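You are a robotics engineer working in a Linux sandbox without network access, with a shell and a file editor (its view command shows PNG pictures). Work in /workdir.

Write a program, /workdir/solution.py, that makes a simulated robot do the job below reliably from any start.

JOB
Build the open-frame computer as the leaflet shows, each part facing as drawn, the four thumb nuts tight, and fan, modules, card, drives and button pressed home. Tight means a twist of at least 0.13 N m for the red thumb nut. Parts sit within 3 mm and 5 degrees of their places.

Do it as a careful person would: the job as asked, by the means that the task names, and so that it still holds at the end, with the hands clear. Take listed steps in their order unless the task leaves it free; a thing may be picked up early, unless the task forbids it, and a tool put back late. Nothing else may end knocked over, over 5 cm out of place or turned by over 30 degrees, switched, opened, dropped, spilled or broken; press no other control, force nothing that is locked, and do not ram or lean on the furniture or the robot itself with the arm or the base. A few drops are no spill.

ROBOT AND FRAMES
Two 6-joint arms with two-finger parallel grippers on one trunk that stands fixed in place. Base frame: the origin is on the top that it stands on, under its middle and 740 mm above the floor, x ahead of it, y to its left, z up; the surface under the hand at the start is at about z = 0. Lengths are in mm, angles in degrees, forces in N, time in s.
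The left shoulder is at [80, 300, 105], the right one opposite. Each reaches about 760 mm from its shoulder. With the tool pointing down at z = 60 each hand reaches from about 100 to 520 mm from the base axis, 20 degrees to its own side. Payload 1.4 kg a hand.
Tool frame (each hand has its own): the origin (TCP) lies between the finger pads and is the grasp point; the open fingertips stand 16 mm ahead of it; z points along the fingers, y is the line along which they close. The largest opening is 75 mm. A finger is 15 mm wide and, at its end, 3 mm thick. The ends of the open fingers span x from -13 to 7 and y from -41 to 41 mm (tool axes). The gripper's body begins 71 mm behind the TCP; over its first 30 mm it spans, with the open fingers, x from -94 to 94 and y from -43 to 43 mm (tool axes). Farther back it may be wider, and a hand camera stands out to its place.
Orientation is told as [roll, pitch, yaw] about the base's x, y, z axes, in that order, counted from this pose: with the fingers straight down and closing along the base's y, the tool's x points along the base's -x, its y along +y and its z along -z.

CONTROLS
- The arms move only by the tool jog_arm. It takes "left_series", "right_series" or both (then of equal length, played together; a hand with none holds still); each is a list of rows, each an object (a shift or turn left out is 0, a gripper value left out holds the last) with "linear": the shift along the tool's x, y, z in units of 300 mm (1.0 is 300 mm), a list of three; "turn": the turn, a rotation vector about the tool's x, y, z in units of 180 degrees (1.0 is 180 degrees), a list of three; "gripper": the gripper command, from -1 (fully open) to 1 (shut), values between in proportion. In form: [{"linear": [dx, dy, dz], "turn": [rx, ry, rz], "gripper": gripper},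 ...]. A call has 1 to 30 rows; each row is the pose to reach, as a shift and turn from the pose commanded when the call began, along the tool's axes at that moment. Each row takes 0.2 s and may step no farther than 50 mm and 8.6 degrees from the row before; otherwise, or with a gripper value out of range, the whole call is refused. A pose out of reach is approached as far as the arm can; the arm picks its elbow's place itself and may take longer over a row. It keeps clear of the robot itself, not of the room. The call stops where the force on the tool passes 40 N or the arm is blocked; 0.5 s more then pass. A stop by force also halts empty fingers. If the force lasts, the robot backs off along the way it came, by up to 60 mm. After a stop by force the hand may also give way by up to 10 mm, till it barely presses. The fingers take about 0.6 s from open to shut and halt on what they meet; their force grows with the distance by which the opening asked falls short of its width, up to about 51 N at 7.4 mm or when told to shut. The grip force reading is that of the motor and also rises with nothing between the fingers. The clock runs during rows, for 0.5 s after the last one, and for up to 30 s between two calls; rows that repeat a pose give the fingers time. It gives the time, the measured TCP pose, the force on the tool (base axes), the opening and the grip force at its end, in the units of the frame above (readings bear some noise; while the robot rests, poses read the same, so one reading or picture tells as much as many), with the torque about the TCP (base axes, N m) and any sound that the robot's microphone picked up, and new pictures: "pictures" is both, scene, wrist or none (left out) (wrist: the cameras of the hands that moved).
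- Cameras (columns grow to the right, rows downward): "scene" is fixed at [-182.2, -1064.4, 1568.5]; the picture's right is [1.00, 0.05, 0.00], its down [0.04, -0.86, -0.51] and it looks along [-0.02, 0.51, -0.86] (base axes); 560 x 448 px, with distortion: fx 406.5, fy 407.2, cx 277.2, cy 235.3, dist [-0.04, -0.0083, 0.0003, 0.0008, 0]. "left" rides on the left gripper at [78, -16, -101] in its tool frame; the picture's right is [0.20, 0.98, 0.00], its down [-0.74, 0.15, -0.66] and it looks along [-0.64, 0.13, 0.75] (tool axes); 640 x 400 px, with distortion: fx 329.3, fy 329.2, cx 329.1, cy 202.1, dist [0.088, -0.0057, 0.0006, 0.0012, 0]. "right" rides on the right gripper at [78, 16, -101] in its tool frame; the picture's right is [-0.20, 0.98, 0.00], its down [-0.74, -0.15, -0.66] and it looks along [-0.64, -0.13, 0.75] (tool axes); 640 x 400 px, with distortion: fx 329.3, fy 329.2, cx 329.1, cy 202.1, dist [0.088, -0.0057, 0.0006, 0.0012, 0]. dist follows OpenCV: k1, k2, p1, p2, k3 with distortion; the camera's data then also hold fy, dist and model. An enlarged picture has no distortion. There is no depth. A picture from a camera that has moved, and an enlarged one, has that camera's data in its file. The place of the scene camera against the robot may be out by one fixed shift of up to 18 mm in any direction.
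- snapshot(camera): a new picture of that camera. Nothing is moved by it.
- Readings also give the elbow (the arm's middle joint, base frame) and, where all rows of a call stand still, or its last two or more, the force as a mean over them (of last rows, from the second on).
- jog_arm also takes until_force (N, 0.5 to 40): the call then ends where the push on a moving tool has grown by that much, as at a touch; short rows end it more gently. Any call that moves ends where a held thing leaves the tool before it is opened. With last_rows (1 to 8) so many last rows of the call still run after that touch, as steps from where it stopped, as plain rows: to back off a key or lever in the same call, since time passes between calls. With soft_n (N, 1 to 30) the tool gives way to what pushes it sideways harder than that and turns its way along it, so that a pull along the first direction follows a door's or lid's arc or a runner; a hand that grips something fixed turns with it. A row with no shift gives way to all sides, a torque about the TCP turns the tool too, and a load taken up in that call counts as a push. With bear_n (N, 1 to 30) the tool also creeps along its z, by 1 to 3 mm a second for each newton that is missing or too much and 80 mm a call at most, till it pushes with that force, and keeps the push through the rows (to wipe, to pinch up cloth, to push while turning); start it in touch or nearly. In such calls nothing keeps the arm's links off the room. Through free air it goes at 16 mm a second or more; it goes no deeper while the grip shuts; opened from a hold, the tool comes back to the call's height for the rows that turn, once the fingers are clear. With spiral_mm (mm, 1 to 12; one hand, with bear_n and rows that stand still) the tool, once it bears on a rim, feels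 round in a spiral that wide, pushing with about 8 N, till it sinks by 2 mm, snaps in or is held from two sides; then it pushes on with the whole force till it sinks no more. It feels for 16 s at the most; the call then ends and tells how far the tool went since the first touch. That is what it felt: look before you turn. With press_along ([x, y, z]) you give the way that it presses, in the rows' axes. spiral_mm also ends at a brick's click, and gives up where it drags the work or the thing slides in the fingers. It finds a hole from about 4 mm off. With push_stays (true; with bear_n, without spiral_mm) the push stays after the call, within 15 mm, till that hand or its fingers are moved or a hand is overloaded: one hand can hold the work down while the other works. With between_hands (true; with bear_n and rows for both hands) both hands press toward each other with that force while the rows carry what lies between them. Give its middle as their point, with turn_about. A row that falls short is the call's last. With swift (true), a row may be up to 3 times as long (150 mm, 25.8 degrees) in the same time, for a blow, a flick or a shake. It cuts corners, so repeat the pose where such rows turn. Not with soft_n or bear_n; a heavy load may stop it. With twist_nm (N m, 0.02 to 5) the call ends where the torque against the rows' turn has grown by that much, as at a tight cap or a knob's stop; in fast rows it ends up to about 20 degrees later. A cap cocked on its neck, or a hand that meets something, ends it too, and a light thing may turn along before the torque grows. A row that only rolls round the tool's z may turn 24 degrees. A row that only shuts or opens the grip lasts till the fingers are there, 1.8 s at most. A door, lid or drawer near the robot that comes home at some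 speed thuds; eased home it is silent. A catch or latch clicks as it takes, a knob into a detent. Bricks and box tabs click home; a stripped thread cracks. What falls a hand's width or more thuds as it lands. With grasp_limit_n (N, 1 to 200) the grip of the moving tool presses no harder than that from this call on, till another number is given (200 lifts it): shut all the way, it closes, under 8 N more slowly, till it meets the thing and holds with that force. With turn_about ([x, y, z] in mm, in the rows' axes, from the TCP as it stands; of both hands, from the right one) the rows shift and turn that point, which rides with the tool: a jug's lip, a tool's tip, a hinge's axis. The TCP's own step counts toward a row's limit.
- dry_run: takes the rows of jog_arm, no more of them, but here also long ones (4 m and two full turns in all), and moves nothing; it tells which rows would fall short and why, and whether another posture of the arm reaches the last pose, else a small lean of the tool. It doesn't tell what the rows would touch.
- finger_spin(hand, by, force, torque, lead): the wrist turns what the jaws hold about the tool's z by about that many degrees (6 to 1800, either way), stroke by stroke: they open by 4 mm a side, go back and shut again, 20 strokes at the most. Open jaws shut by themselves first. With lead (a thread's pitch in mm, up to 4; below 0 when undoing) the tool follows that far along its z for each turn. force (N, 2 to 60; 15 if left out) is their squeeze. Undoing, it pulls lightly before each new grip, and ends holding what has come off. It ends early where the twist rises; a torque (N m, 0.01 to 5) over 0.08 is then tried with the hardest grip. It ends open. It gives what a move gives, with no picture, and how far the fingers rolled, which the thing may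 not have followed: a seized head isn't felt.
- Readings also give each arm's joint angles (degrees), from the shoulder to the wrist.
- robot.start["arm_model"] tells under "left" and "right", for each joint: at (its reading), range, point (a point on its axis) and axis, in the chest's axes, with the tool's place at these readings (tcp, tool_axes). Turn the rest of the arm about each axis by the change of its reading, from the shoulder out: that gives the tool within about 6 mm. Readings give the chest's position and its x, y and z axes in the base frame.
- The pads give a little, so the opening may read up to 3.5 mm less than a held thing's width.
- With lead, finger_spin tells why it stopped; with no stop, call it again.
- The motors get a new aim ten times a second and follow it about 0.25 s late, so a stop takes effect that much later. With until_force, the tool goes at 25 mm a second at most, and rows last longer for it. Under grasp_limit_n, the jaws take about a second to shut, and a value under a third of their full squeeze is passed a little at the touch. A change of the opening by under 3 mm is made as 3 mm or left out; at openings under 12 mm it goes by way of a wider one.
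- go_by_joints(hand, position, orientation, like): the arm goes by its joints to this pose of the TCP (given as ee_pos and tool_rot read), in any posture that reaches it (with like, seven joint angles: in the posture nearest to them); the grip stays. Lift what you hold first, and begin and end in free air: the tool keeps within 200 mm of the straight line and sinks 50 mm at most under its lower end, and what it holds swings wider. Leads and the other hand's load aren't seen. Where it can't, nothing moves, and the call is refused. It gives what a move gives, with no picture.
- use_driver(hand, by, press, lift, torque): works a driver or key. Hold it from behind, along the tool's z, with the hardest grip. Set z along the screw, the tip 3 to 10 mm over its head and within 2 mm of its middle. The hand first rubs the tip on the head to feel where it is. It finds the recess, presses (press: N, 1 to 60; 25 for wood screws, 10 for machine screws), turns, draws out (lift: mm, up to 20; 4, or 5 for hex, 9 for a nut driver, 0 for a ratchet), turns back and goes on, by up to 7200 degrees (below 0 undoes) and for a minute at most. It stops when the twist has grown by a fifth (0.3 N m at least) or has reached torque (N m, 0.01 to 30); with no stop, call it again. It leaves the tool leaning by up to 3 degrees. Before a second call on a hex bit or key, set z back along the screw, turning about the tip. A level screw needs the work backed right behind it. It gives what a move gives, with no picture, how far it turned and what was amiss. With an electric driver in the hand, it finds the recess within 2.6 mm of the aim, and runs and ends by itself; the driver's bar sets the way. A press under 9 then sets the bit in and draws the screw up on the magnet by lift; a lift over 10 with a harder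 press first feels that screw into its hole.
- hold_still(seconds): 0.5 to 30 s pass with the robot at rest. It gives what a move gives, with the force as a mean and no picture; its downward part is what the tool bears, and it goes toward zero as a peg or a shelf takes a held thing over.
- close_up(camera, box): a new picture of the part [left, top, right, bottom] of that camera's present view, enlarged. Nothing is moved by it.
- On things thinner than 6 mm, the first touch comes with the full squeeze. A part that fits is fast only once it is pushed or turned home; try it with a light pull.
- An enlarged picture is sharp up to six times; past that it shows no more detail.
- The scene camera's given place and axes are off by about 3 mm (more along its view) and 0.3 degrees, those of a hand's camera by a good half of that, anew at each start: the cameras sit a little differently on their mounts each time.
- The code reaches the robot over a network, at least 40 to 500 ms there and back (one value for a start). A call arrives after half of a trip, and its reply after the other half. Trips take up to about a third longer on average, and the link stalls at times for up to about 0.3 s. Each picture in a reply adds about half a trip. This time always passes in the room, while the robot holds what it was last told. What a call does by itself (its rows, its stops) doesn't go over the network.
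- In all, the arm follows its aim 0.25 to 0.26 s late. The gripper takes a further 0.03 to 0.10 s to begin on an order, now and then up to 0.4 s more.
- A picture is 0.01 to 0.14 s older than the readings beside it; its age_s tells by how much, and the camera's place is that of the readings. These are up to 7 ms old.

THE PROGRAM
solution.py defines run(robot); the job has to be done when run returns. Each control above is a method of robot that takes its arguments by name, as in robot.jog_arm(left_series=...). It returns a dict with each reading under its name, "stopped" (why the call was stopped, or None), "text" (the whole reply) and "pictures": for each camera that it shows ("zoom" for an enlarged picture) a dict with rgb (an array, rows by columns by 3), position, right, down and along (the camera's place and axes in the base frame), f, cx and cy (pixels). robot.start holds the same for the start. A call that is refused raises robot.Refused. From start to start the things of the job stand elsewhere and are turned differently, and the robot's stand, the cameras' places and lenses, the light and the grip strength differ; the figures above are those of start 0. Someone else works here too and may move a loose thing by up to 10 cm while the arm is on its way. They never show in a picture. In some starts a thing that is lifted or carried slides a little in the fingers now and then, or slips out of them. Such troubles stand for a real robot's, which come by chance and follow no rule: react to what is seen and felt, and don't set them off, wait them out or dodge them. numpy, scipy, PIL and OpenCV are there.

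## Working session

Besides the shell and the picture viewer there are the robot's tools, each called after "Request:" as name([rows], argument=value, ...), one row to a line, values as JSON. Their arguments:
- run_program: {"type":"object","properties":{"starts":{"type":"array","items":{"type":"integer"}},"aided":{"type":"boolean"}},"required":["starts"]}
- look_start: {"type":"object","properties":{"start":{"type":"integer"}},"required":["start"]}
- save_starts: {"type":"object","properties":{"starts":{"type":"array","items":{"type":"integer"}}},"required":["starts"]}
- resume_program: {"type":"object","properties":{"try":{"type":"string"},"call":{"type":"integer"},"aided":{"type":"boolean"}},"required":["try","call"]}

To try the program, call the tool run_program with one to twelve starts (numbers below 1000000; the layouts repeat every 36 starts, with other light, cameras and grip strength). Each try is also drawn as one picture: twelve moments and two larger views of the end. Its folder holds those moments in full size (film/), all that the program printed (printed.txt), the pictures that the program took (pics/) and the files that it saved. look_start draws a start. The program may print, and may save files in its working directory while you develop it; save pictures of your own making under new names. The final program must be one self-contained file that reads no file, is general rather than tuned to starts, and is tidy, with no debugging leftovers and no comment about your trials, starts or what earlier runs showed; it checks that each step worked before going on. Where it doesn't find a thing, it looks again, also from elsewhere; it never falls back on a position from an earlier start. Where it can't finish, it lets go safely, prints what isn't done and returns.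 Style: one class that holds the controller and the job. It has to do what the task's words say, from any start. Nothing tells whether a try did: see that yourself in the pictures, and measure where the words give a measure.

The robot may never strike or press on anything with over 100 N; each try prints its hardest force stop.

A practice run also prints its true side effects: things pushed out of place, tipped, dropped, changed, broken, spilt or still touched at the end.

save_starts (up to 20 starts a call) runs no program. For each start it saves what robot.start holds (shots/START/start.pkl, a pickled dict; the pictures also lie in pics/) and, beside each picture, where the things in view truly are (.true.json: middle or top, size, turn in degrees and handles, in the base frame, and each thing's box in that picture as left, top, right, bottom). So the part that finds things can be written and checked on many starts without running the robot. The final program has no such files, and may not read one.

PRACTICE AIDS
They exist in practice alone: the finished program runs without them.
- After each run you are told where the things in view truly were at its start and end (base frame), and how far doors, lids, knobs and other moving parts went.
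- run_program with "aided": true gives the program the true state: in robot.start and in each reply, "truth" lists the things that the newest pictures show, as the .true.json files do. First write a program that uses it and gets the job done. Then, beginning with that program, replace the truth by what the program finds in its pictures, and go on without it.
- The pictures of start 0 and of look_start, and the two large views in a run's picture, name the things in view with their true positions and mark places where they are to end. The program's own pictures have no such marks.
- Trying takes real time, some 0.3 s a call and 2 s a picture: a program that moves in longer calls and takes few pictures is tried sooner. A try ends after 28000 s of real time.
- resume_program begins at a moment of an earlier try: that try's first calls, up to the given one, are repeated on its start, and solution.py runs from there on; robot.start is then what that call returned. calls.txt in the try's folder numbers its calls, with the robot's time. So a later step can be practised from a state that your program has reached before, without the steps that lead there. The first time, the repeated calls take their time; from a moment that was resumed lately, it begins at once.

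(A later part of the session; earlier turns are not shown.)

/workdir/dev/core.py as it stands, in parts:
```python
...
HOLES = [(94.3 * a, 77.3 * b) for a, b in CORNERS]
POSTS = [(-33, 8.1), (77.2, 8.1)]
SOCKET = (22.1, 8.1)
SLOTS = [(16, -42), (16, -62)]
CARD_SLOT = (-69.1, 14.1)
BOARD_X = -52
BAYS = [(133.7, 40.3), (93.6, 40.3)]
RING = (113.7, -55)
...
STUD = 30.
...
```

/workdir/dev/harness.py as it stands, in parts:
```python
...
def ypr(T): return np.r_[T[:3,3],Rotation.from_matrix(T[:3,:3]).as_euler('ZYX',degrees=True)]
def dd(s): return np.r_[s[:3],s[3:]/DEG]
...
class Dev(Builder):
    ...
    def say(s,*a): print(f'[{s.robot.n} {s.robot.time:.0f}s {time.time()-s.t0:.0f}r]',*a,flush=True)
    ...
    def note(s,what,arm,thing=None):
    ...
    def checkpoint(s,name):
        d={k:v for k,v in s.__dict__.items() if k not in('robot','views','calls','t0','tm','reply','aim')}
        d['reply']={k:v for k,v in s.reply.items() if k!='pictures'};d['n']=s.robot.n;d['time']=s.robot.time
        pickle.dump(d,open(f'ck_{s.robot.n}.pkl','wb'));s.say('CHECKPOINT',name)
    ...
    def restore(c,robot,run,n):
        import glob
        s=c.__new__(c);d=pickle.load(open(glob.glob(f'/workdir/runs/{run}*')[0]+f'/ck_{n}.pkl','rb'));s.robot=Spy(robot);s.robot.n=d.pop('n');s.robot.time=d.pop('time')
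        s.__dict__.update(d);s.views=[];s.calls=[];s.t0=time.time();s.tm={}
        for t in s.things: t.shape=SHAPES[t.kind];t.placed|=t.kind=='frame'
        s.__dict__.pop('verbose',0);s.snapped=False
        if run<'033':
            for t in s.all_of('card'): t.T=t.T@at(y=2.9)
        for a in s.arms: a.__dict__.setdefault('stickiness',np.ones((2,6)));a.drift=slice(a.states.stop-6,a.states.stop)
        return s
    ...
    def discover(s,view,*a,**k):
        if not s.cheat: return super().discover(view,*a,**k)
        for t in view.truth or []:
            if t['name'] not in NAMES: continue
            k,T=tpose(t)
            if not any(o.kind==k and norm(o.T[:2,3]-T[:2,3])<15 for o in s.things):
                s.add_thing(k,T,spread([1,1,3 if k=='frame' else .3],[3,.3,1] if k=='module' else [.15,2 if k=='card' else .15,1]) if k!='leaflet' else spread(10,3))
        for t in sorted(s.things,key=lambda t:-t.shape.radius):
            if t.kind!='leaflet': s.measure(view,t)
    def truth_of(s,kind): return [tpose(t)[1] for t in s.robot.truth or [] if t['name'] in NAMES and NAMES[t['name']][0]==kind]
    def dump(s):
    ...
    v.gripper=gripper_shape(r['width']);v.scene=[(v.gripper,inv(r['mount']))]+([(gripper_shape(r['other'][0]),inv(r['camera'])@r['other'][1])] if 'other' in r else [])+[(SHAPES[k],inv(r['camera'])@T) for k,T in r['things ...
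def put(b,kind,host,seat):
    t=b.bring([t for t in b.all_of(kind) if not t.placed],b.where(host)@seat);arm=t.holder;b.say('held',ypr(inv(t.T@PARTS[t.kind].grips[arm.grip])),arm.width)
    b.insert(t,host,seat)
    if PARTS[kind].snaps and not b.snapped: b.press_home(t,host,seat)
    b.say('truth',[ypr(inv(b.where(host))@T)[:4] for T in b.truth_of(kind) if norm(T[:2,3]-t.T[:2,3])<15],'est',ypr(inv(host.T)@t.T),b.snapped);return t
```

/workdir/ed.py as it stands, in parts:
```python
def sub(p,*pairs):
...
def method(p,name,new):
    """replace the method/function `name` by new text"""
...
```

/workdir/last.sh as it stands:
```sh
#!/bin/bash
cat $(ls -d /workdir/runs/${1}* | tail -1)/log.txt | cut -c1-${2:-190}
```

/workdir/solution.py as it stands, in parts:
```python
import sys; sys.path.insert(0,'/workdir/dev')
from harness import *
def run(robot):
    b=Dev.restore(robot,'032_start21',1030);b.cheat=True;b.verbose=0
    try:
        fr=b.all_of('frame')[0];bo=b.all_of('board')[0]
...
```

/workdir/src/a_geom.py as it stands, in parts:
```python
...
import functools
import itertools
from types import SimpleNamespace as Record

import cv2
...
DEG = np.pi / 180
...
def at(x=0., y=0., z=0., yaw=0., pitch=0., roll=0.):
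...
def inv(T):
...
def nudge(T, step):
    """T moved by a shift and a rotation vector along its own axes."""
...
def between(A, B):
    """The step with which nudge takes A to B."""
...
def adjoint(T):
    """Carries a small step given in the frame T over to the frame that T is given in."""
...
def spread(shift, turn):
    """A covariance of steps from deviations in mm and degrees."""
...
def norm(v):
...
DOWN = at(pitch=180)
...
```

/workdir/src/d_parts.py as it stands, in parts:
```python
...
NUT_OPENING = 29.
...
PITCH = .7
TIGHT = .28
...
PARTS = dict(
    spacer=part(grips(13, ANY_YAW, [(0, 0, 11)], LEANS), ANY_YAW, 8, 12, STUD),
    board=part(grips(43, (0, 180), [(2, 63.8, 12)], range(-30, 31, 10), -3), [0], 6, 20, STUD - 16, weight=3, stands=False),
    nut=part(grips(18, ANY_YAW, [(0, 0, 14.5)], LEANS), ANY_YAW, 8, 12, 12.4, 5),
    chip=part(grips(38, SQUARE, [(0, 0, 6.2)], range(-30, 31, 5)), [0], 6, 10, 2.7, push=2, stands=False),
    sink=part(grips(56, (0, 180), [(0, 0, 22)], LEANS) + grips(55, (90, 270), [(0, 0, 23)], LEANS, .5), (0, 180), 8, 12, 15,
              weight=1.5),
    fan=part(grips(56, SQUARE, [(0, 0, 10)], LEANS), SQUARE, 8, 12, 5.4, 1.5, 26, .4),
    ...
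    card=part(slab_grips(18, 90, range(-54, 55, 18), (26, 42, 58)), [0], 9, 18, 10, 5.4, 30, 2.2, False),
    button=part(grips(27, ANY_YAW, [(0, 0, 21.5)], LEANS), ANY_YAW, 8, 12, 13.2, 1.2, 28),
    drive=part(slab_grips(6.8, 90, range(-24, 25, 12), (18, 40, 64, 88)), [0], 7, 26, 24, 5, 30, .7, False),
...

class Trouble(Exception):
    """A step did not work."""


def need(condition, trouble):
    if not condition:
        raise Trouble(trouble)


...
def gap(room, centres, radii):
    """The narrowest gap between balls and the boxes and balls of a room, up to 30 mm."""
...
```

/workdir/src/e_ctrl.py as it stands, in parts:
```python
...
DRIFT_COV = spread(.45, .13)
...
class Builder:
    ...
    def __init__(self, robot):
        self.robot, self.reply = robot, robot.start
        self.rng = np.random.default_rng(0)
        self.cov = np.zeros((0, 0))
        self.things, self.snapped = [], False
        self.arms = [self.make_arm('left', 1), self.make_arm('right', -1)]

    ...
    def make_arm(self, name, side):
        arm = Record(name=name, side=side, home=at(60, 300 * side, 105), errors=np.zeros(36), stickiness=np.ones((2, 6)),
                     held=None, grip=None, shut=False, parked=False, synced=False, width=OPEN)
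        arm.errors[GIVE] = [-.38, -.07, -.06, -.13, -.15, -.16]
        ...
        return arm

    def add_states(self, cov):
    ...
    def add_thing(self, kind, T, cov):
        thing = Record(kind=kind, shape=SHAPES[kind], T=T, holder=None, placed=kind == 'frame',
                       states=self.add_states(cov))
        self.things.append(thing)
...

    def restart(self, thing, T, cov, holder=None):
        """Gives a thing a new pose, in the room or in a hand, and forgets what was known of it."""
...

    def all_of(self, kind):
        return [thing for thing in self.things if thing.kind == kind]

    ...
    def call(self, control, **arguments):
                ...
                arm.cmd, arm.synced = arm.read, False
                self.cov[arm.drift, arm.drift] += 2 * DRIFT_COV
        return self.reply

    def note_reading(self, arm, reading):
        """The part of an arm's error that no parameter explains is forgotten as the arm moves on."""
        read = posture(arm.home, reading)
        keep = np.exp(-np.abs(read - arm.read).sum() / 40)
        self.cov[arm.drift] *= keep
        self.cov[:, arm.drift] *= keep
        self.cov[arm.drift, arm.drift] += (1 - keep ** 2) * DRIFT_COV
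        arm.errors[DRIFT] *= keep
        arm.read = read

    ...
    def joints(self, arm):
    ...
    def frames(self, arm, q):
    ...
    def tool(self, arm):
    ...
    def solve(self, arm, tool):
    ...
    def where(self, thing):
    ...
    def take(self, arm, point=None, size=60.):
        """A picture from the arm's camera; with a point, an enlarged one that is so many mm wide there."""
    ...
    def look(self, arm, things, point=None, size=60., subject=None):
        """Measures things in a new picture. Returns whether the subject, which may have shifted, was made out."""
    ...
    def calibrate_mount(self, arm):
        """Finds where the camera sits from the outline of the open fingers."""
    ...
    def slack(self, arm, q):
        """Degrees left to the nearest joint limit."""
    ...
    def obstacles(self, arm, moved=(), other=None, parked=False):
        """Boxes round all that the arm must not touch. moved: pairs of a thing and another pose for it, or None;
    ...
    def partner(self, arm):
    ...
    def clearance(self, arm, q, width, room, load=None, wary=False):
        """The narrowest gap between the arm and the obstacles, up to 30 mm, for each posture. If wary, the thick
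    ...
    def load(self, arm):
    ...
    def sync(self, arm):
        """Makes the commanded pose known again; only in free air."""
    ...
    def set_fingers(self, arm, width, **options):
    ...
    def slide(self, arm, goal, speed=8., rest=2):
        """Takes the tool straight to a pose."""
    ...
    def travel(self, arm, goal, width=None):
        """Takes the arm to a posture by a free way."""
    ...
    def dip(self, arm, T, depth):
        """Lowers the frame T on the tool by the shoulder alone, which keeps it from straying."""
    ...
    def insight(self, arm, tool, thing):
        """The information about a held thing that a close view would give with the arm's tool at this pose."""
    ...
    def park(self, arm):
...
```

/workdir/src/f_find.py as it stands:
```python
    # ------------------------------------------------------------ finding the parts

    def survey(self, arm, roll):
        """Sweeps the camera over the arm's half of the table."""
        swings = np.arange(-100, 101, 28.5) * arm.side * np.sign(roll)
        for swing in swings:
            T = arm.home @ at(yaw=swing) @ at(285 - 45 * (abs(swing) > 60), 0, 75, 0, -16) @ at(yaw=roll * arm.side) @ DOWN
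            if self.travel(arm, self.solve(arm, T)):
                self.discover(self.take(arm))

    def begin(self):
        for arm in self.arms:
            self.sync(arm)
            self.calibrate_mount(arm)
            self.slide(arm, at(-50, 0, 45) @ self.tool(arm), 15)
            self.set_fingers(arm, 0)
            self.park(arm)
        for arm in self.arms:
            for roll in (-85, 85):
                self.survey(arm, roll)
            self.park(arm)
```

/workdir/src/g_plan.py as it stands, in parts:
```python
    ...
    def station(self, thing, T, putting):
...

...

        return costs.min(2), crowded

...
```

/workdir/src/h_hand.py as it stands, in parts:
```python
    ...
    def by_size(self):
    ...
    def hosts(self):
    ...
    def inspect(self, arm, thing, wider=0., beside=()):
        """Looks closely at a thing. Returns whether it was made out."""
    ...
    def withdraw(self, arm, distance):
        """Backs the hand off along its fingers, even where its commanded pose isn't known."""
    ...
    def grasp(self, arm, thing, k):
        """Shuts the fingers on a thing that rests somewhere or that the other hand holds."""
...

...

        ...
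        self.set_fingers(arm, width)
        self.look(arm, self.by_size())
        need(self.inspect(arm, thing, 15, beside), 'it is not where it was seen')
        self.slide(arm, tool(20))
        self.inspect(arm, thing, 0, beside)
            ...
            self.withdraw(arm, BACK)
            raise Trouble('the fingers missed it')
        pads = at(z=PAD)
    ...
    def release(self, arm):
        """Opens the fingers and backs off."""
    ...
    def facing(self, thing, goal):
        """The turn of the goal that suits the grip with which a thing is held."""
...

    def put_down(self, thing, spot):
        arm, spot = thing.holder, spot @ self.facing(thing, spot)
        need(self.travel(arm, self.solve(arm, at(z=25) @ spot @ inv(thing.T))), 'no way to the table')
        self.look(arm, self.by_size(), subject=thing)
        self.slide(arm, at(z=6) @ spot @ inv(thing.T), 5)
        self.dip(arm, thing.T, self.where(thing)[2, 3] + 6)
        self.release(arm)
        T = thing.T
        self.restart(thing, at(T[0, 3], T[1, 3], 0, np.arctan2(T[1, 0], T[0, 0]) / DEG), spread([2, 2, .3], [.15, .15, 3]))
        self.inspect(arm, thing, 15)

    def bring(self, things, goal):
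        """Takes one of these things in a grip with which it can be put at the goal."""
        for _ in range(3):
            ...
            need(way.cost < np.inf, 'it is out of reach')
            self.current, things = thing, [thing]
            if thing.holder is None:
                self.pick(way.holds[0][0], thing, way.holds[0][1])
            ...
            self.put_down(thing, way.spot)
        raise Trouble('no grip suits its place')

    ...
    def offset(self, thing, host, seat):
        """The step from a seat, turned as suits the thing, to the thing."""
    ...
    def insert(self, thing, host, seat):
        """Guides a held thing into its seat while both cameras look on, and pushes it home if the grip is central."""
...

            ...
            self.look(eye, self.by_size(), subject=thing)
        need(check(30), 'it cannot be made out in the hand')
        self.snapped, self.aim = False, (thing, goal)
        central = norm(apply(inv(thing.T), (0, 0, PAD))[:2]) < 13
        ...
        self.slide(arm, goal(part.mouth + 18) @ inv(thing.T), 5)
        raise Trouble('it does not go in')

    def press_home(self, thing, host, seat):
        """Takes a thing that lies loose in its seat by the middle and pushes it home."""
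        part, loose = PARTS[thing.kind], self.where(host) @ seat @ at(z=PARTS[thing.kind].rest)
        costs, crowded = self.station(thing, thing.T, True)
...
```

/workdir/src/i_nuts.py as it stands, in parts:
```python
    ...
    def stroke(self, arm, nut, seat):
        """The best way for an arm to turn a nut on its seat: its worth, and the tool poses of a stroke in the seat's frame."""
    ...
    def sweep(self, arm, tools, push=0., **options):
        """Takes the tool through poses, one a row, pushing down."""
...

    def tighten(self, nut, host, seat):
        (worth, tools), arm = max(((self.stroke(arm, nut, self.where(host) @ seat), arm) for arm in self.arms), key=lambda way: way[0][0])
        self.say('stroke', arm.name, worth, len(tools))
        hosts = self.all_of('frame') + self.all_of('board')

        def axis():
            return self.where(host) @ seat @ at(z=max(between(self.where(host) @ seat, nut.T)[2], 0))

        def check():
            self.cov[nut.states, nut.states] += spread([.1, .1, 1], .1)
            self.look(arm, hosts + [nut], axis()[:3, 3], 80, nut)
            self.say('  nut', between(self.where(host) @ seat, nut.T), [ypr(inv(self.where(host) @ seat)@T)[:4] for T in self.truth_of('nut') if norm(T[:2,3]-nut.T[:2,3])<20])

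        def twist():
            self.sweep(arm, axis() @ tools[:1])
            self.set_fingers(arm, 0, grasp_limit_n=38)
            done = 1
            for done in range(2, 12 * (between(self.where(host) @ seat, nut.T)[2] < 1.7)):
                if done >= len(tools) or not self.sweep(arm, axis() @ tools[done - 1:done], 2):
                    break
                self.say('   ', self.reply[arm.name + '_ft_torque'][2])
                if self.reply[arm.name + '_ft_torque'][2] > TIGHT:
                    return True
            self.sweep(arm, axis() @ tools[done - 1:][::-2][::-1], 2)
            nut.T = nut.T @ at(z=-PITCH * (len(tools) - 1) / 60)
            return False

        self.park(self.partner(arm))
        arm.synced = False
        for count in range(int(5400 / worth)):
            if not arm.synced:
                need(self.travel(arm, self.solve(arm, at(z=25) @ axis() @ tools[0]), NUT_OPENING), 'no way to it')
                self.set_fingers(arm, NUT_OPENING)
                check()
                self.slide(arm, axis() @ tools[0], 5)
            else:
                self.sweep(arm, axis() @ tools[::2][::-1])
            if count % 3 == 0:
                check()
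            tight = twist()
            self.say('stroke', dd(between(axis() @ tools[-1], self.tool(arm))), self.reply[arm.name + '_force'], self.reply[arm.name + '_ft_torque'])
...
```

View /tmp/m.png

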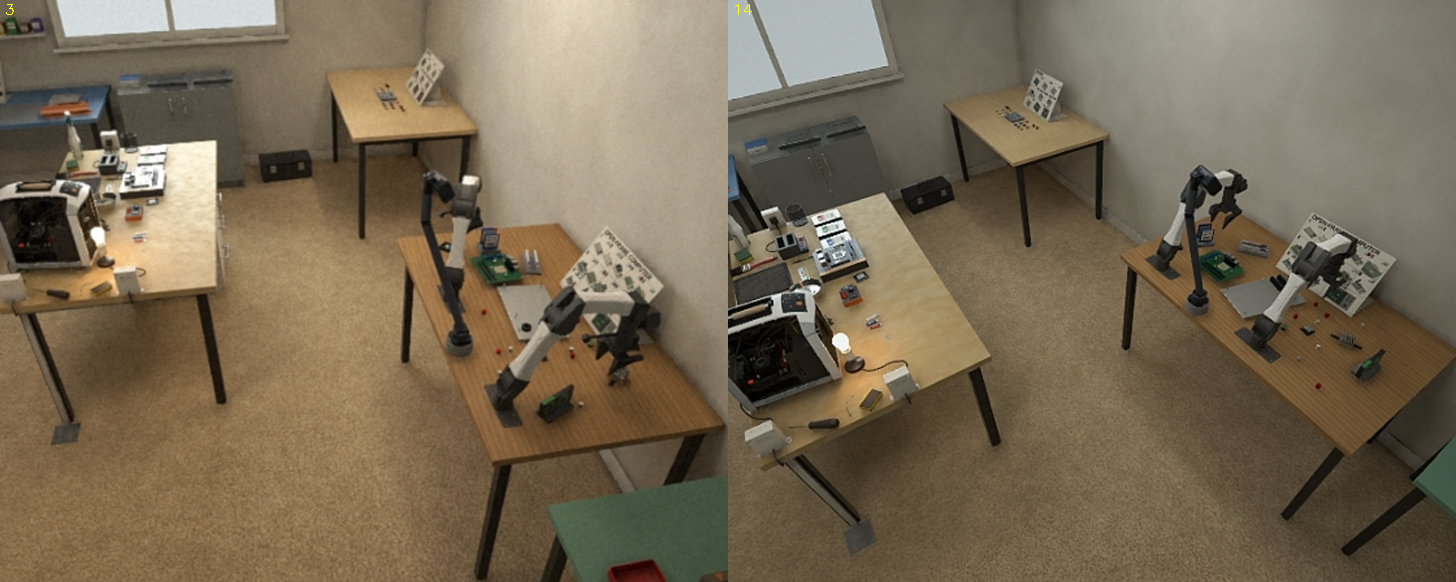

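```bash
cd /workdir && python - <<'E'
from ed import *
sub('src/d_parts.py',
("ANY_YAW, 8, 12, STUD),","ANY_YAW, 8, STUD, STUD),"),
("ANY_YAW, 8, 12, 12.4, 5),","ANY_YAW, 8, 13, 12.4, 5),"),
("(0, 180), 8, 12, 15,\n","(0, 180), 8, 15, 15,\n"),
("ANY_YAW, 8, 12, 13.2, 1.2, 28)","ANY_YAW, 8, 14, 13.2, 1.2, 28)"),
('''class Trouble(Exception):
    """A step did not work."""


''',''),
("        raise Trouble(trouble)","        raise RuntimeError(trouble)"),
('''

def need(''','''
STEPS = ([('spacer', 'frame', at(BOARD_X + x, y)) for x, y in HOLES] + [('board', 'frame', at(BOARD_X, 0, 17.6))]
         + [('nut', 'board', at(*hole)) for hole in HOLES[:2]]
         + [('chip', 'board', at(*SOCKET, 3)), ('sink', 'board', at(*SOCKET, 7.4))]
         + [('nut', 'board', at(*post, 13.7)) for post in POSTS] + [('fan', 'sink', at(z=29.6))]
         + [('module', 'board', at(*slot)) for slot in SLOTS] + [('card', 'board', at(*CARD_SLOT))]
         + [('button', 'frame', at(*RING, 3))] + [('drive', 'frame', at(*bay)) for bay in BAYS[::-1]])
KIT = Counter(['leaflet', 'frame'] + [kind for kind, _, _ in STEPS])


def need('''))
sub('src/a_geom.py',("import itertools\n","import itertools\nfrom collections import Counter\n"))
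sub('src/e_ctrl.py',
("self.things, self.snapped = [], False","self.things, self.current, self.snapped, self.last_seen = [], None, False, None"),
("held=None, grip=None, shut=False,","held=None, grip=None,"),
("placed=kind == 'frame',\n                       states=self.add_states(cov))","placed=kind == 'frame',\n                       origin=T, shunned=0., states=self.add_states(cov))"),
('''    def all_of(self, kind):''','''    def forget(self, thing):
        self.last_seen = self.where(thing)
        self.things = [other for other in self.things if other is not thing]

    def allow_sliding(self):
        """Allows for the frame to have slid a little on the table, with all that is on it."""
        A, frame = np.zeros((len(self.cov), 6)), self.all_of('frame')[0]
        for thing in self.things:
            if thing.placed and thing.holder is None:
                A[thing.states] = adjoint(inv(thing.T) @ frame.T)
        self.cov += A @ spread([.6, .6, 0], [0, 0, .2]) @ A.T

    def all_of(self, kind):'''),
('''                self.cov[arm.drift, arm.drift] += 2 * DRIFT_COV
        return self.reply''','''                self.cov[arm.drift, arm.drift] += 2 * DRIFT_COV
        for arm in self.arms:
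            if arm.held is not None and arm.width < .6 * PARTS[arm.held.kind].widths[arm.grip] - 1:
                self.lose(arm)
        return self.reply

    def lose(self, arm):
        thing, arm.held = arm.held, None
        self.restart(thing, self.where(thing), spread(2, 2))
        if not thing.placed:
            self.forget(thing)
        raise RuntimeError('it slipped out of the fingers')'''),
)
sub('src/g_plan.py',
("        return costs.min(2), crowded","        return costs.min(2) + thing.shunned, crowded"))
sub('src/h_hand.py',
("        need(self.inspect(arm, thing, 15, beside), 'it is not where it was seen')\n",
"""        if not (self.inspect(arm, thing, 15, beside) or self.inspect(arm, thing, 90, beside)):
            if giver is None and not thing.placed:
                self.forget(thing)
            raise RuntimeError('it is not where it was seen')
"""),
("        self.look(arm, self.by_size())\n        if not","        self.look(arm, self.by_size(), subject=thing)\n        if not"),
("raise Trouble('the fingers missed it')","raise RuntimeError('the fingers missed it')"),
("raise Trouble('no grip suits its place')","raise RuntimeError('no grip suits its place')"),
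("raise Trouble('it does not go in')","raise RuntimeError('it does not go in')"),
("        self.park(self.partner(arm))\n        self.grasp(arm, thing, k)\n        self.slide(arm, at(z=PARTS","        self.park(self.partner(arm))\n        thing.origin = thing.T\n        self.grasp(arm, thing, k)\n        self.slide(arm, at(z=PARTS"),
("            self.current, things = thing, [thing]\n","            self.current, self.holds, things = thing, way.holds, [thing]\n"),
("part, loose = PARTS[thing.kind], self.where(host) @ seat @ at(z=PARTS[thing.kind].rest)","part = PARTS[thing.kind]"),
("    def press_home(self, thing, host, seat):","    def press_home(self, thing):"),
("        need(check(30), 'it cannot be made out in the hand')\n","        check(30)\n"),
)
method('src/h_hand.py','put_down','''
    def put_down(self, thing, spot):
        arm, spot = thing.holder, spot @ self.facing(thing, spot)
        above = at(z=PARTS[thing.kind].rise + 10) @ spot @ inv(thing.T)
        need(self.travel(arm, self.solve(arm, above)), 'no way to the table')
        self.look(arm, self.by_size(), subject=thing)
        self.slide(arm, at(z=6) @ spot @ inv(thing.T), 5)
        self.dip(arm, thing.T, self.where(thing)[2, 3] - spot[2, 3] + 6)
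        self.release(arm)
        shift = between(spot, thing.T) * [1, 1, 0, 0, 0, 1]
        self.restart(thing, nudge(spot, shift), spread([2, 2, .3], [.15, .15, 3]))
        self.inspect(arm, thing, 15)
''')
method('src/i_nuts.py','tighten','''
    def tighten(self, nut, host, seat):
        """Turns a nut down, stroke by stroke, till it is tight."""
        ways = [(self.stroke(arm, nut, self.where(host) @ seat), arm) for arm in self.arms]
        (worth, tools), arm = max(ways, key=lambda way: way[0][0])
        need(worth > 20, 'there is no room to turn it')

        def height():
            return between(self.where(host) @ seat, nut.T)[2]

        def axis():
            return self.where(host) @ seat @ at(z=max(height(), 0))

        def check():
            self.cov[nut.states, nut.states] += spread([.1, .1, 1], .1)
            self.look(arm, self.hosts() + [nut], axis()[:3, 3], 80, nut)
            self.note('turned', arm)

        def twist():
            self.sweep(arm, axis() @ tools[:1])
            self.set_fingers(arm, 0, grasp_limit_n=38)
            done = 1
            for done in range(2, 12 * (height() < 1.7)):
                if done >= len(tools) or not self.sweep(arm, axis() @ tools[done - 1:done], 2):
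                    break
                if self.reply[arm.name + '_ft_torque'][2] > TIGHT:
                    return True
            self.sweep(arm, axis() @ tools[done - 1:][::-2][::-1], 2)
            nut.T = nut.T @ at(z=-PITCH * (len(tools) - 1) / 60)
            return False

        self.park(self.partner(arm))
        arm.synced = False
        for count in range(int(5400 / worth)):
            if arm.synced:
                self.sweep(arm, axis() @ tools[::2][::-1])
            else:
                need(self.travel(arm, self.solve(arm, at(z=25) @ axis() @ tools[0]), NUT_OPENING), 'no way to it')
                self.set_fingers(arm, NUT_OPENING)
                check()
                self.slide(arm, axis() @ tools[0], 5)
            if count % 3 == 0:
                check()
            tight = twist()
            self.set_fingers(arm, NUT_OPENING, grasp_limit_n=200)
            if tight or not arm.synced:
                check()
                self.withdraw(arm, 25)
            if tight:
                return
        self.withdraw(arm, 25)
        raise RuntimeError('it does not get tight')
''')
open('src/f_find.py','w').write('''
    # ------------------------------------------------------------ finding the parts

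    def missing(self):
        return list(KIT - Counter(thing.kind for thing in self.things))

    def survey(self, arm, roll, phase=0.):
        """Sweeps the camera over the arm's half of the table."""
        for swing in (np.arange(-100, 101, 28.5) + phase) * arm.side * np.sign(roll):
            T = arm.home @ at(yaw=swing) @ at(285 - 45 * (abs(swing) > 60), 0, 75, 0, -16) @ at(yaw=roll * arm.side) @ DOWN
            if self.travel(arm, self.solve(arm, T)):
                self.discover(self.take(arm))

    def overlook(self, point):
        """Takes a camera to some place from which it looks down on a point. Returns its arm, or None."""
        for arm in sorted(self.free_arms(), key=lambda arm: norm(arm.home[:3, 3] - point) * self.rng.uniform(1, 1.3)):
            q, distance, sight = self.vantages(arm, point)
            room, costs = self.obstacles(arm), np.abs(distance - 230) / 60 + 3 * sight[:, 2] + self.rng.random(len(q))
            for k in np.argsort(costs)[:30]:
                if self.frames(arm, q[k])[6, 2, 3] > 130 and self.clearance(arm, q[k], arm.width, room)[0] > 28:
                    if self.travel(arm, q[k]):
                        return arm
                    break

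    def search(self, kinds):
        """Looks again till all things of these kinds are known: where one was last seen, then everywhere."""
        def done():
            return not set(kinds) & set(self.missing())

        for spread_out in (0, 0, 50, 80, 80, 120, 120):
            if self.last_seen is not None and not done():
                arm = self.overlook(np.r_[self.last_seen[:2, 3] + self.rng.normal(0, spread_out, 2), 10])
                if arm is not None:
                    self.discover(self.take(arm))
        for arm, roll in itertools.product(self.free_arms(), (-50, 20, 95)):
            if not done():
                self.park(self.partner(arm))
                self.survey(arm, roll, self.rng.uniform(-14, 14))

    def free_arms(self):
        return [arm for arm in self.arms if arm.held is None]

    def begin(self):
        for arm in self.arms:
            self.sync(arm)
            self.calibrate_mount(arm)
            self.slide(arm, at(-50, 0, 45) @ self.tool(arm), 15)
            self.set_fingers(arm, 0)
            self.park(arm)
        for arm in self.arms:
            for roll in (-85, 85):
                self.survey(arm, roll)
            self.park(arm)
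        self.search(KIT)
''')
method('src/e_ctrl.py','watch','''
    def vantages(self, arm, point):
        """Random postures in which the camera has a point in view beside the fingers, its distances and lines of sight."""
        bearing = np.arctan2(*(point - arm.home[:3, 3])[1::-1]) / DEG
        q = self.rng.uniform([bearing - 60, -50, -40, -70, -60, -100], [bearing + 60, 50, 60, 75, 60, 100], (12000, 6))
        cameras = self.frames(arm, q)[:, 6] @ arm.mount
        distance = norm(point - cameras[:, :3, 3])
        sight = (point - cameras[:, :3, 3]) / distance[:, None]
        x, y, z = np.einsum('ni,nij->jn', sight, cameras[:, :3, :3])
        usable = (self.slack(arm, q) > 6) & (np.abs(x) < .5) & (z > 0) & (y > -.42) & (y < .6 * np.abs(x) - .25) & (sight[:, 2] < -.22)
        return q[usable], distance[usable], sight[usable]

    def watch(self, arm, point, thing, allowed):
        """Puts the arm's camera where it best sees what the other arm holds over a point, if it can."""
        other, room = self.partner(arm), self.obstacles(arm, [(thing, None)])
        q, distance, sight = self.vantages(arm, point)
        tools, first = self.frames(arm, q)[:, 6], point - (self.tool(other) @ other.mount)[:3, 3]
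        usable = (norm(tools[:, :2, 3] - point[:2]) > 170) & (tools[:, 2, 3] > 70)
        costs = distance / 150 + sight[:, 2] ** 2 + norm(q - self.joints(arm)) / 300
        aslant = 3 * (sight @ first / norm(first)) ** 2 + 2 * (sight[:, :2] @ first[:2] / norm(first[:2])) ** 2
        known, options = self.insight(other, self.tool(other), thing) + inv(spread(3, 3)), []
        for k in sorted(np.flatnonzero(usable), key=lambda k: costs[k] + aslant[k]):
            if len(options) < 16 and self.clearance(arm, q[k], arm.width, room)[0] > 28:
                line = point - sight[k] * np.geomspace(7, distance[k], 50)[:, None]
                hidden = np.clip(3 - gap(room, line, .08 * norm(line - point)), 0, 8)
                doubt = np.sqrt(np.diag(inv(known + self.insight(arm, tools[k], thing))) / np.diag(allowed))
                options.append((costs[k] + aslant[k] / 3 + hidden / 2 + 2 * norm(doubt), k))
        return any(self.travel(arm, q[k]) for _, k in sorted(options)[:2])
''')
open('src/j_job.py','w').write('''
    # ------------------------------------------------------------ the job

    def secure(self, thing, host, seat):
        """Makes a thing fast that has been put into its seat, and checks that it sits right."""
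        part = PARTS[thing.kind]
        step = self.offset(thing, host, seat)
        if not self.snapped and (norm(step[:2]) > 5 or step[2] > part.rest + 3 or norm(step[3:5]) > 9 * DEG):
            thing.placed = False
            raise RuntimeError('it does not sit right')
        if thing.kind == 'nut':
            self.tighten(thing, host, seat)
        elif part.snaps and not self.snapped:
            self.press_home(thing)
            need(self.snapped, 'it does not snap in')

    def recover(self):
        """Frees the hands after a mishap, and sets the planner against the grips that led to it."""
        for arm, k in self.holds:
            grips = PARTS[self.current.kind].grips
            alike = np.exp(-norm(grips[:, :3, 3] - grips[k, :3, 3]) / 20 - norm((grips - grips[k])[:, :3, :3].reshape(-1, 9)))
            self.current.shunned = self.current.shunned + 2 * np.outer([arm.side > 0, arm.side < 0], alike)
        self.holds = []
        for arm in self.arms:
            if arm.held is not None and arm.held.placed:
                self.release(arm)
            elif arm.held is None and not arm.parked:
                self.set_fingers(arm, arm.width + 4 * (arm.width > 3), grasp_limit_n=200)
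                self.withdraw(arm, 25)

    def install(self, kind, host_kind, seat):
        """One step of the leaflet, begun anew whenever something goes wrong. Returns what is amiss, or None."""
        self.current, self.holds, amiss = None, [], None
        for attempt in range(8):
            try:
                if amiss is not None:
                    self.recover()
                self.search([kind, host_kind])
                self.allow_sliding()
                host, loose = self.all_of(host_kind), [thing for thing in self.all_of(kind) if not thing.placed]
                if self.current is None or not self.current.placed:
                    need(host and loose, 'it cannot be found')
                    held = [thing for thing in loose if thing.holder is not None]
                    self.insert(self.bring(held or loose, host[0].T @ seat), host[0], seat)
                self.secure(self.current, host[0], seat)
                return None
            except (RuntimeError, self.robot.Refused) as trouble:
                amiss = str(trouble)
                print(f'{kind}: {amiss}')
        return amiss

    def finish(self):
        """Puts back what a hand still holds and takes the hands clear."""
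        for arm in self.arms:
            for attempt in range(3):
                try:
                    if arm.held is not None and arm.held.placed:
                        self.release(arm)
                    elif arm.held is not None:
                        self.put_down(arm.held, arm.held.origin)
                    self.park(arm)
                except (RuntimeError, self.robot.Refused) as trouble:
                    print(f'{arm.name} hand: {trouble}')

    def build(self):
        self.begin()
        for number, (kind, host_kind, seat) in enumerate(STEPS):
            amiss = self.install(kind, host_kind, seat)
            if amiss is not None:
                print(f'Stopped at the {kind}: {amiss}. Not done:', ', '.join(step[0] for step in STEPS[number:]))
                break
        else:
            print('The computer is built.')
        self.finish()
''')
sub('src/e_ctrl.py',("self.things, self.current, self.snapped, self.last_seen = [], None, False, None","self.things, self.current, self.holds, self.snapped, self.last_seen = [], None, [], False, None"))
sub('dev/harness.py',
("        s.__dict__.pop('verbose',0);s.snapped=False\n","        s.__dict__.pop('verbose',0);s.snapped=False;s.holds=[];s.__dict__.setdefault('last_seen',None)\n        for t in s.things: t.__dict__.setdefault('shunned',0.);t.__dict__.setdefault('origin',t.T)\n"),
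("""            if not any(o.kind==k and norm(o.T[:2,3]-T[:2,3])<15 for o in s.things):
""","""            if not any(o.kind==k and norm(s.where(o)[:2,3]-T[:2,3])<15 for o in s.things) and (k in s.missing() or 'stand' in k):
                if s.last_seen is not None: s.say('REFOUND',t,'last',ypr(s.last_seen))
"""),
("    def truth_of(","""    def install(s,kind,host,seat):
        r=super().install(kind,host,seat);t=s.current;H=s.all_of(host)[0].T@seat
        s.say('DONE' if r is None else 'GAVE UP',kind,'est',dd(s.offset(t,s.all_of(host)[0],seat)) if t is not None else '','true',[ypr(inv(H)@T)[:4] for T in s.truth_of(kind) if norm(T[:2,3]-H[:2,3])<15],s.snapped)
        s.done=getattr(s,'done',0)+(r is None);s.checkpoint(kind);return r
    def job(s,last=99):
        try:
            if not s.things: s.begin();s.checkpoint('survey')
            for st in STEPS[getattr(s,'done',0):last]:
                if s.install(*st) is not None: break
            s.finish()
        except Exception:
            import traceback;traceback.print_exc(file=sys.stdout)
        finally: s.dump()
    def truth_of("""),
("if k not in('robot','views','calls','t0','tm','reply','aim')}","if k not in('robot','views','calls','t0','tm','reply','aim','holds')}"),
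)
s=open('dev/harness.py').read();s=s[:s.index('def put(b,')];open('dev/harness.py','w').write(s)
open('solution.py','w').write('''import sys; sys.path.insert(0,'/workdir/dev')
from harness import *
def run(robot):
    b=Dev.restore(robot,'034_start21',1169);b.cheat=True;b.done=14;b.job()
''')
E
./mk.sh; python -c "import sys;sys.path.insert(0,'dev');import harness;print(harness.KIT,len(harness.STEPS))"; grep -n Trouble src/*
```

```text
Counter({'spacer': 4, 'nut': 4, 'module': 2, 'drive': 2, 'leaflet': 1, 'frame': 1, 'board': 1, 'chip': 1, 'sink': 1, 'fan': 1, 'card': 1, 'button': 1}) 18
```

Request:
resume_program(try="034_start21", call=1169, aided=true)

```text
start 21: the program ran to its end; ended at 2563 s after 391 calls; force stops 0; side effects: none; picture: runs/035_start21/film.png
truly, at the start (base frame, mm): open frame middle [304.0, 52.0, 23.0], turned -88.0 degrees; green motherboard middle [305.0, 353.0, 36.0], turned -89.0 degrees; white spacer middle [496.0, -165.0, 8.0], turned 57.0 degrees; white spacer middle [415.0, -162.0, 8.0], turned 138.0 degrees; red thumb nut middle [393.0, -204.0, 10.0], turned -73.0 degrees; red thumb nut middle [389.0, -319.0, 10.0], turned -37.0 degrees; heat sink fan middle [272.0, 607.0, 8.0], turned 88.0 degrees; ram module middle [529.0, 335.0, 21.0], turned -121.0 degrees; ram module middle [562.0, 315.0, 21.0], turned -121.0 degrees; graphics card middle [280.0, -466.0, 42.0], turned -117.0 degrees; solid-state drive middle [409.0, 527.0, 54.0], turned -111.0 degrees; solid-state drive middle [423.0, 565.0, 54.0], turned -111.0 degrees; start button middle [483.0, -120.0, 12.0], turned 91.0 degrees; module stand middle [546.0, 325.0, 5.0], turned -121.0 degrees; card stand middle [283.0, -469.0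, 8.0], turned -117.0 degrees; drive stand middle [416.0, 546.0, 11.0], turned -111.0 degrees
truly, at the end (base frame, mm): open frame middle [304.0, 52.0, 23.0], turned -88.0 degrees; green motherboard middle [302.0, 104.0, 48.0], turned -88.0 degrees; white spacer middle [382.0, 13.0, 24.0], turned -11.0 degrees; cpu chip middle [311.0, 83.0, 39.0], turned -88.0 degrees; heat sink middle [310.0, 83.0, 59.0], turned -89.0 degrees; red thumb nut middle [382.0, 12.0, 44.0], turned -167.0 degrees; red thumb nut middle [312.0, 28.0, 58.0], turned 42.0 degrees; heat sink fan middle [310.0, 83.0, 79.0], turned 1.0 degrees; ram module middle [240.0, 86.0, 51.0], turned -88.0 degrees; ram module middle [416.0, 47.0, 27.0], turned -167.0 degrees; graphics card middle [310.0, 174.0, 72.0], turned -88.0 degrees; solid-state drive middle [346.0, -40.0, 66.0], turned -88.0 degrees; solid-state drive middle [348.0, -79.0, 66.0], turned -88.0 degrees; card stand middle [283.0, -469.0, 8.0], turned -117.0 degrees; motherboard rest middle [305.0, 353.0, 10.0], turned -89.0 degrees; drive stand middle [416.0, 547.0, 11.0], turned -111.0 degrees
```

```bash
cd /workdir && ./last.sh 035
```

```text
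[1169 1983s 0r] WAY card [ 283. -470. -117.] 5.0 [('right', 94, [0, 0, 58, 90, -50, 0])] 
[1209 2043s 43r]   settled card [-1.19  0.33 17.94 -0.45  0.86  0.02] F [1.1, 4.1, -0.2] w 17.6 v10
[1211 2046s 46r]   dipped card [-0.46  0.   10.89 -0.63  0.13 -0.01] F [-1.5, -6.3, -0.9] w 17.6 v11
[1217 2054s 55r]   settled card [-0.67  0.4  14.23 -0.24  0.11 -0.03] F [-0.2, 1.5, -1.5] w 17.6 v13
[1219 2057s 58r]   dipped card [-0.57 -0.12 10.7  -0.35 -0.24  0.05] F [-1.5, -3.8, -0.7] w 17.6 v14
[1221 2060s 62r]   settled card [-1.37  0.31 18.17 -0.01  0.47  0.  ] F [-0.7, -0.8, -3.4] w 17.6 v15
[1223 2063s 65r]   dipped card [-0.73  0.15 10.79 -0.24 -0.41  0.03] F [-1.5, -8.7, -1.4] w 17.6 v16
[1241 2086s 87r]   settled card [-0.89  0.48 18.26 -0.07  0.34  0.06] F [-0.1, -1.1, -2.6] w 17.6 v20
[1243 2089s 90r]   dipped card [-0.41 -0.14 10.87 -0.16 -0.16  0.1 ] F [-0.3, -5.2, -0.5] w 17.6 v21
[1245 2091s 93r]   settled card [-1.41 -0.06 18.05  0.08  0.4   0.01] F [-0.2, 1.6, -2.6] w 17.6 v22
[1247 2094s 97r]   dipped card [-0.32  0.42 10.76 -0.13 -0.36 -0.01] F [-1.5, -7.1, -2.0] w 17.6 v23
card: it does not go in
[1248 2097s 99r] WAY card [313. 174. -88.] 5.0 [('right', 94, [0, 0, 58, 90, -50, 0])] 
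[1269 2124s 129r]   settled card [-0.07 -1.1  14.41 -0.28  0.01  0.24] F [-0.3, -3.3, -4.4] w 17.6 v29
[1271 2126s 132r]   dipped card [-0.43 -0.08 10.88 -0.28 -0.13  0.11] F [-0.7, -1.5, 0.4] w 17.6 v30
[1294 2158s 162r]   settled card [-0.54 -0.36 11.35 -0.95 -0.9  -0.28] F [0.0, 2.6, -1.8] w 17.6 v34
[1296 2160s 165r]   dipped card [-0.62 -2.62 10.4  -1.08 -1.18  0.07] F [-1.7, -3.0, 0.7] w 17.6 v35
[1309 2177s 184r]   settled card [-0.33  0.35 13.36  0.14 -0.55  0.07] F [-1.6, -7.6, -5.0] w 17.6 v39
[1311 2180s 187r]   dipped card [-0.58  0.47 10.53  0.11 -0.71  0.07] F [-1.1, -7.1, -0.9] w 17.6 v40
[1313 2182s 191r]   settled card [-0.86  0.29 16.21  0.32  0.23  0.  ] F [0.6, 0.5, -2.3] w 17.6 v41
[1315 2186s 194r]   dipped card [-0.71 -0.6  10.76  0.15 -0.21  0.07] F [-0.3, -2.8, 0.5] w 17.6 v42
[1331 2207s 220r]   settled card [-1.15  0.52 15.38 -0.08 -0.71  0.04] F [-0.2, 0.0, -2.3] w 17.6 v46
[1333 2209s 224r]   dipped card [-0.83  0.51 10.65 -0.16 -1.22 -0.02] F [-2.2, -6.7, -0.7] w 17.6 v47
card: it does not go in
[1334 2212s 228r] WAY card [312. 175. -88.] 7.0 [('right', 94, [0, 0, 58, 90, -50, 0])] 
[1368 2261s 303r]   settled card [-2.    0.41 15.75 -0.46  0.35 -0.12] F [-1.7, -4.9, -4.0] w 17.6 v59
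[1371 2263s 310r]   dipped card [-2.05 -0.45  9.86 -0.6  -0.21  0.02] F [-2.3, -6.2, -0.4] w 17.6 v61
[1378 2271s 324r]   settled card [-0.56 -0.13 15.69 -0.04  0.42  0.08] F [0.8, 3.1, -1.0] w 17.6 v65
[1381 2275s 331r]   dipped card [-0.2   0.49  8.12 -0.03 -0.25  0.01] F [-0.5, -2.4, -1.2] w 17.6 v67
  KEY 1383 heard snap
[1383 2280s 336r]   pressed card [ 0.88  1.17 -0.49  0.61 -0.2  -0.02] F [0.9, -1.1, 20.7] w 17.6 v67
[1386 2282s 344r]   down card [ 1.68  1.84 -0.9  -0.07  0.41 -0.7 ] F [0.5, -1.2, -6.5] w 17.6 v69
[1390 2288s 350r]   released card [ 0.05  1.1  -0.39  0.02  0.49 -0.29] F [1.2, 3.3, 1.7] w 24.6 v71
[1390 2288s 350r] DONE card est [ 0.05  1.1  -0.39  0.02  0.49 -0.29] true [array([ 0.11,  0.59,  0.11, -0.14])] True
[1390 2288s 350r] CHECKPOINT card
[1390 2288s 354r] WAY button [ 483. -121.   91.] 1.2 [('right', 239, [0, 0, 22, -90, -10, 0])] 
[1434 2355s 395r]   settled button [-0.73 -1.51 19.77 -0.44  0.12  6.46] F [1.3, 0.6, 0.0] w 25.4 v88
[1437 2357s 398r]   dipped button [ 0.16  0.31  6.38  1.21 -1.7   6.37] F [-1.1, -0.5, 0.8] w 25.4 v90
[1439 2362s 404r]   pressed button [ 3.01  0.09 -0.2  -0.27 -0.08  0.33] F [1.3, 1.0, 25.9] w 25.4 v90
[1442 2363s 408r]   down button [ 0.21 -0.41  1.12 -0.36  0.22 -0.22] F [1.6, 0.0, 2.9] w 25.4 v92
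[1446 2367s 412r]   released button [ 0.25 -0.32  1.18 -0.15 -0.16 -0.22] F [1.1, 1.4, -0.3] w 34.6 v94
[1459 2398s 439r]   regrip button [  0.92  -0.56   1.21  -0.66   0.26 149.69] F [-1.7, -1.2, -1.0] w 25.4 v98
  KEY 1461 heard snap
[1461 2402s 443r]   pressed button [  3.89   0.21  -4.2   -1.53  -1.03 149.93] F [-0.7, -0.9, 28.6] w 25.4 v98
[1465 2406s 447r]   home button [  0.22  -0.29  -0.01  -1.1   -0.16 149.66] F [1.3, 1.5, 0.6] w 34.6 v99
[1465 2406s 447r] DONE button est [-0.34  0.14 -0.01 -0.32  0.76 -0.34] true [] True
[1465 2406s 447r] CHECKPOINT button
[1465 2406s 447r] WAY drive [ 409.  528. -111.] 2.8 [('left', 68, [0, 0, 88, 90, -30, 0])] 
[1494 2457s 481r]   settled drive [ 0.46  0.89 30.6  -0.01 -0.11 -0.11] F [1.2, -0.6, -0.4] w 6.1 v110
[1497 2460s 486r]   dipped drive [ 0.04  0.35 16.96 -1.07  1.13 -0.09] F [-3.2, 4.4, -1.3] w 6.1 v112
  KEY 1499 heard snap
[1499 2464s 491r]   pressed drive [-4.82 -1.56 -1.79  0.13  0.92  0.37] F [1.9, -1.5, 23.8] w 6.1 v112
[1502 2466s 496r]   down drive [ 0.19 -0.05  0.8  -0.04 -0.16  0.42] F [1.9, -0.4, -5.0] w 6.1 v114
[1506 2471s 500r]   released drive [ 0.1  -0.08  0.79 -0.1  -0.16  0.38] F [-0.5, -0.1, -1.6] w 14.2 v116
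[1506 2471s 500r] DONE drive est [ 0.1  -0.08  0.79 -0.1  -0.16  0.38] true [array([-0.57,  0.8 ,  0.45,  0.14])] True
[1506 2471s 500r] CHECKPOINT drive
[1506 2471s 500r] WAY drive [ 423.  566. -111.] 3.5 [('left', 66, [0, 0, 88, 90, -40, 0])] 
[1541 2530s 552r]   settled drive [ 1.02  0.3  32.69  0.38 -0.6   0.33] F [-0.7, 1.0, -1.6] w 6.1 v129
[1544 2534s 558r]   dipped drive [ 0.06  0.09 20.52 -0.26  0.73  0.49] F [-1.1, 1.5, 0.4] w 6.1 v131
  STOP 1548 jog_arm stopped in row 9 (left hand): the arm was blocked; the commanded pose is now the measured one
  KEY 1548 heard snap
  KEY 1548 stops so far 1
  KEY 1548 stopped in row 9 (left hand) the arm was blocked; the commanded pose is now the measured one
  # 1548 stops so far: 1
[1550 2541s 570r]   down drive [ 0.26  0.13  0.59  0.11 -0.13  0.28] F [-0.2, -0.9, 4.5] w 6.1 v133
  KEY 1551 stops so far 1
  # 1551 stops so far: 1
  KEY 1552 stops so far 1
  # 1552 stops so far: 1
[1554 2546s 575r]   released drive [ 0.56  0.    0.82  0.16 -0.98  0.09] F [-0.7, 2.6, -1.2] w 14.2 v135
[1554 2546s 575r] DONE drive est [ 0.56  0.    0.82  0.16 -0.98  0.09] true [array([-0.51,  0.99,  0.42,  0.1 ])] True
[1554 2546s 575r] CHECKPOINT drive
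  KEY 1555 stops so far 1
  # 1555 stops so far: 1
  KEY 1556 stops so far 1
  # 1556 stops so far: 1
  KEY 1557 stops so far 1
  # 1557 stops so far: 1
  KEY 1558 stops so far 1
  # 1558 stops so far: 1
  KEY 1559 stops so far 1
  # 1559 stops so far: 1
  KEY 1560 stops so far 1
  # 1560 stops so far: 1
[1560 2563s 581r] times {'go_by_joints': 14, 'jog_arm': 336, 'snapshot': 12, 'close_up': 85, 'route': 3, 'fit': 102}
```

```bash
cd /workdir && python - <<'E'
import pickle,sys
sys.path.insert(0,'dev')
from harness import *
D=pickle.load(open('runs/035_start21/log.pkl','rb'));last=None
for i,v in enumerate(D['views']):
    m=[(t['centre'],t['tilt']) for t in v['truth'] or [] if t['name']=='ram module']
    if m!=last and m: print(i,v['call'],m)
    last=m or last
E
plain=1 python see.py 035 3 0.6 4 5 6 9 10 59
```

```text
0 1177 [([240.0, 86.0, 51.0], 2), ([414.0, 49.0, 30.0], 70)]
7 1194 [([240.0, 86.0, 51.0], 2), ([414.0, 49.0, 30.0], 71)]
8 1199 [([240.0, 86.0, 51.0], 1), ([414.0, 49.0, 30.0], 71)]
16 1223 [([240.0, 86.0, 51.0], 1), ([415.0, 49.0, 30.0], 71)]
18 1231 [([240.0, 86.0, 51.0], 1), ([415.0, 49.0, 29.0], 71)]
23 1247 [([240.0, 86.0, 51.0], 1), ([415.0, 49.0, 29.0], 72)]
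35 1296 [([240.0, 86.0, 51.0], 1), ([415.0, 48.0, 29.0], 73)]
47 1333 [([240.0, 86.0, 51.0], 1), ([415.0, 48.0, 29.0], 74)]
50 1341 [([240.0, 86.0, 51.0], 1), ([416.0, 48.0, 29.0], 74)]
60 1370 [([240.0, 86.0, 51.0], 1), ([416.0, 48.0, 29.0], 75)]
62 1373 [([240.0, 86.0, 51.0], 1), ([416.0, 48.0, 29.0], 76)]
66 1380 [([240.0, 86.0, 51.0], 1), ([416.0, 48.0, 28.0], 77)]
91 1441 [([240.0, 86.0, 51.0], 1), ([416.0, 48.0, 28.0], 78)]
93 1445 [([240.0, 86.0, 51.0], 1), ([416.0, 47.0, 27.0], 86)]
```

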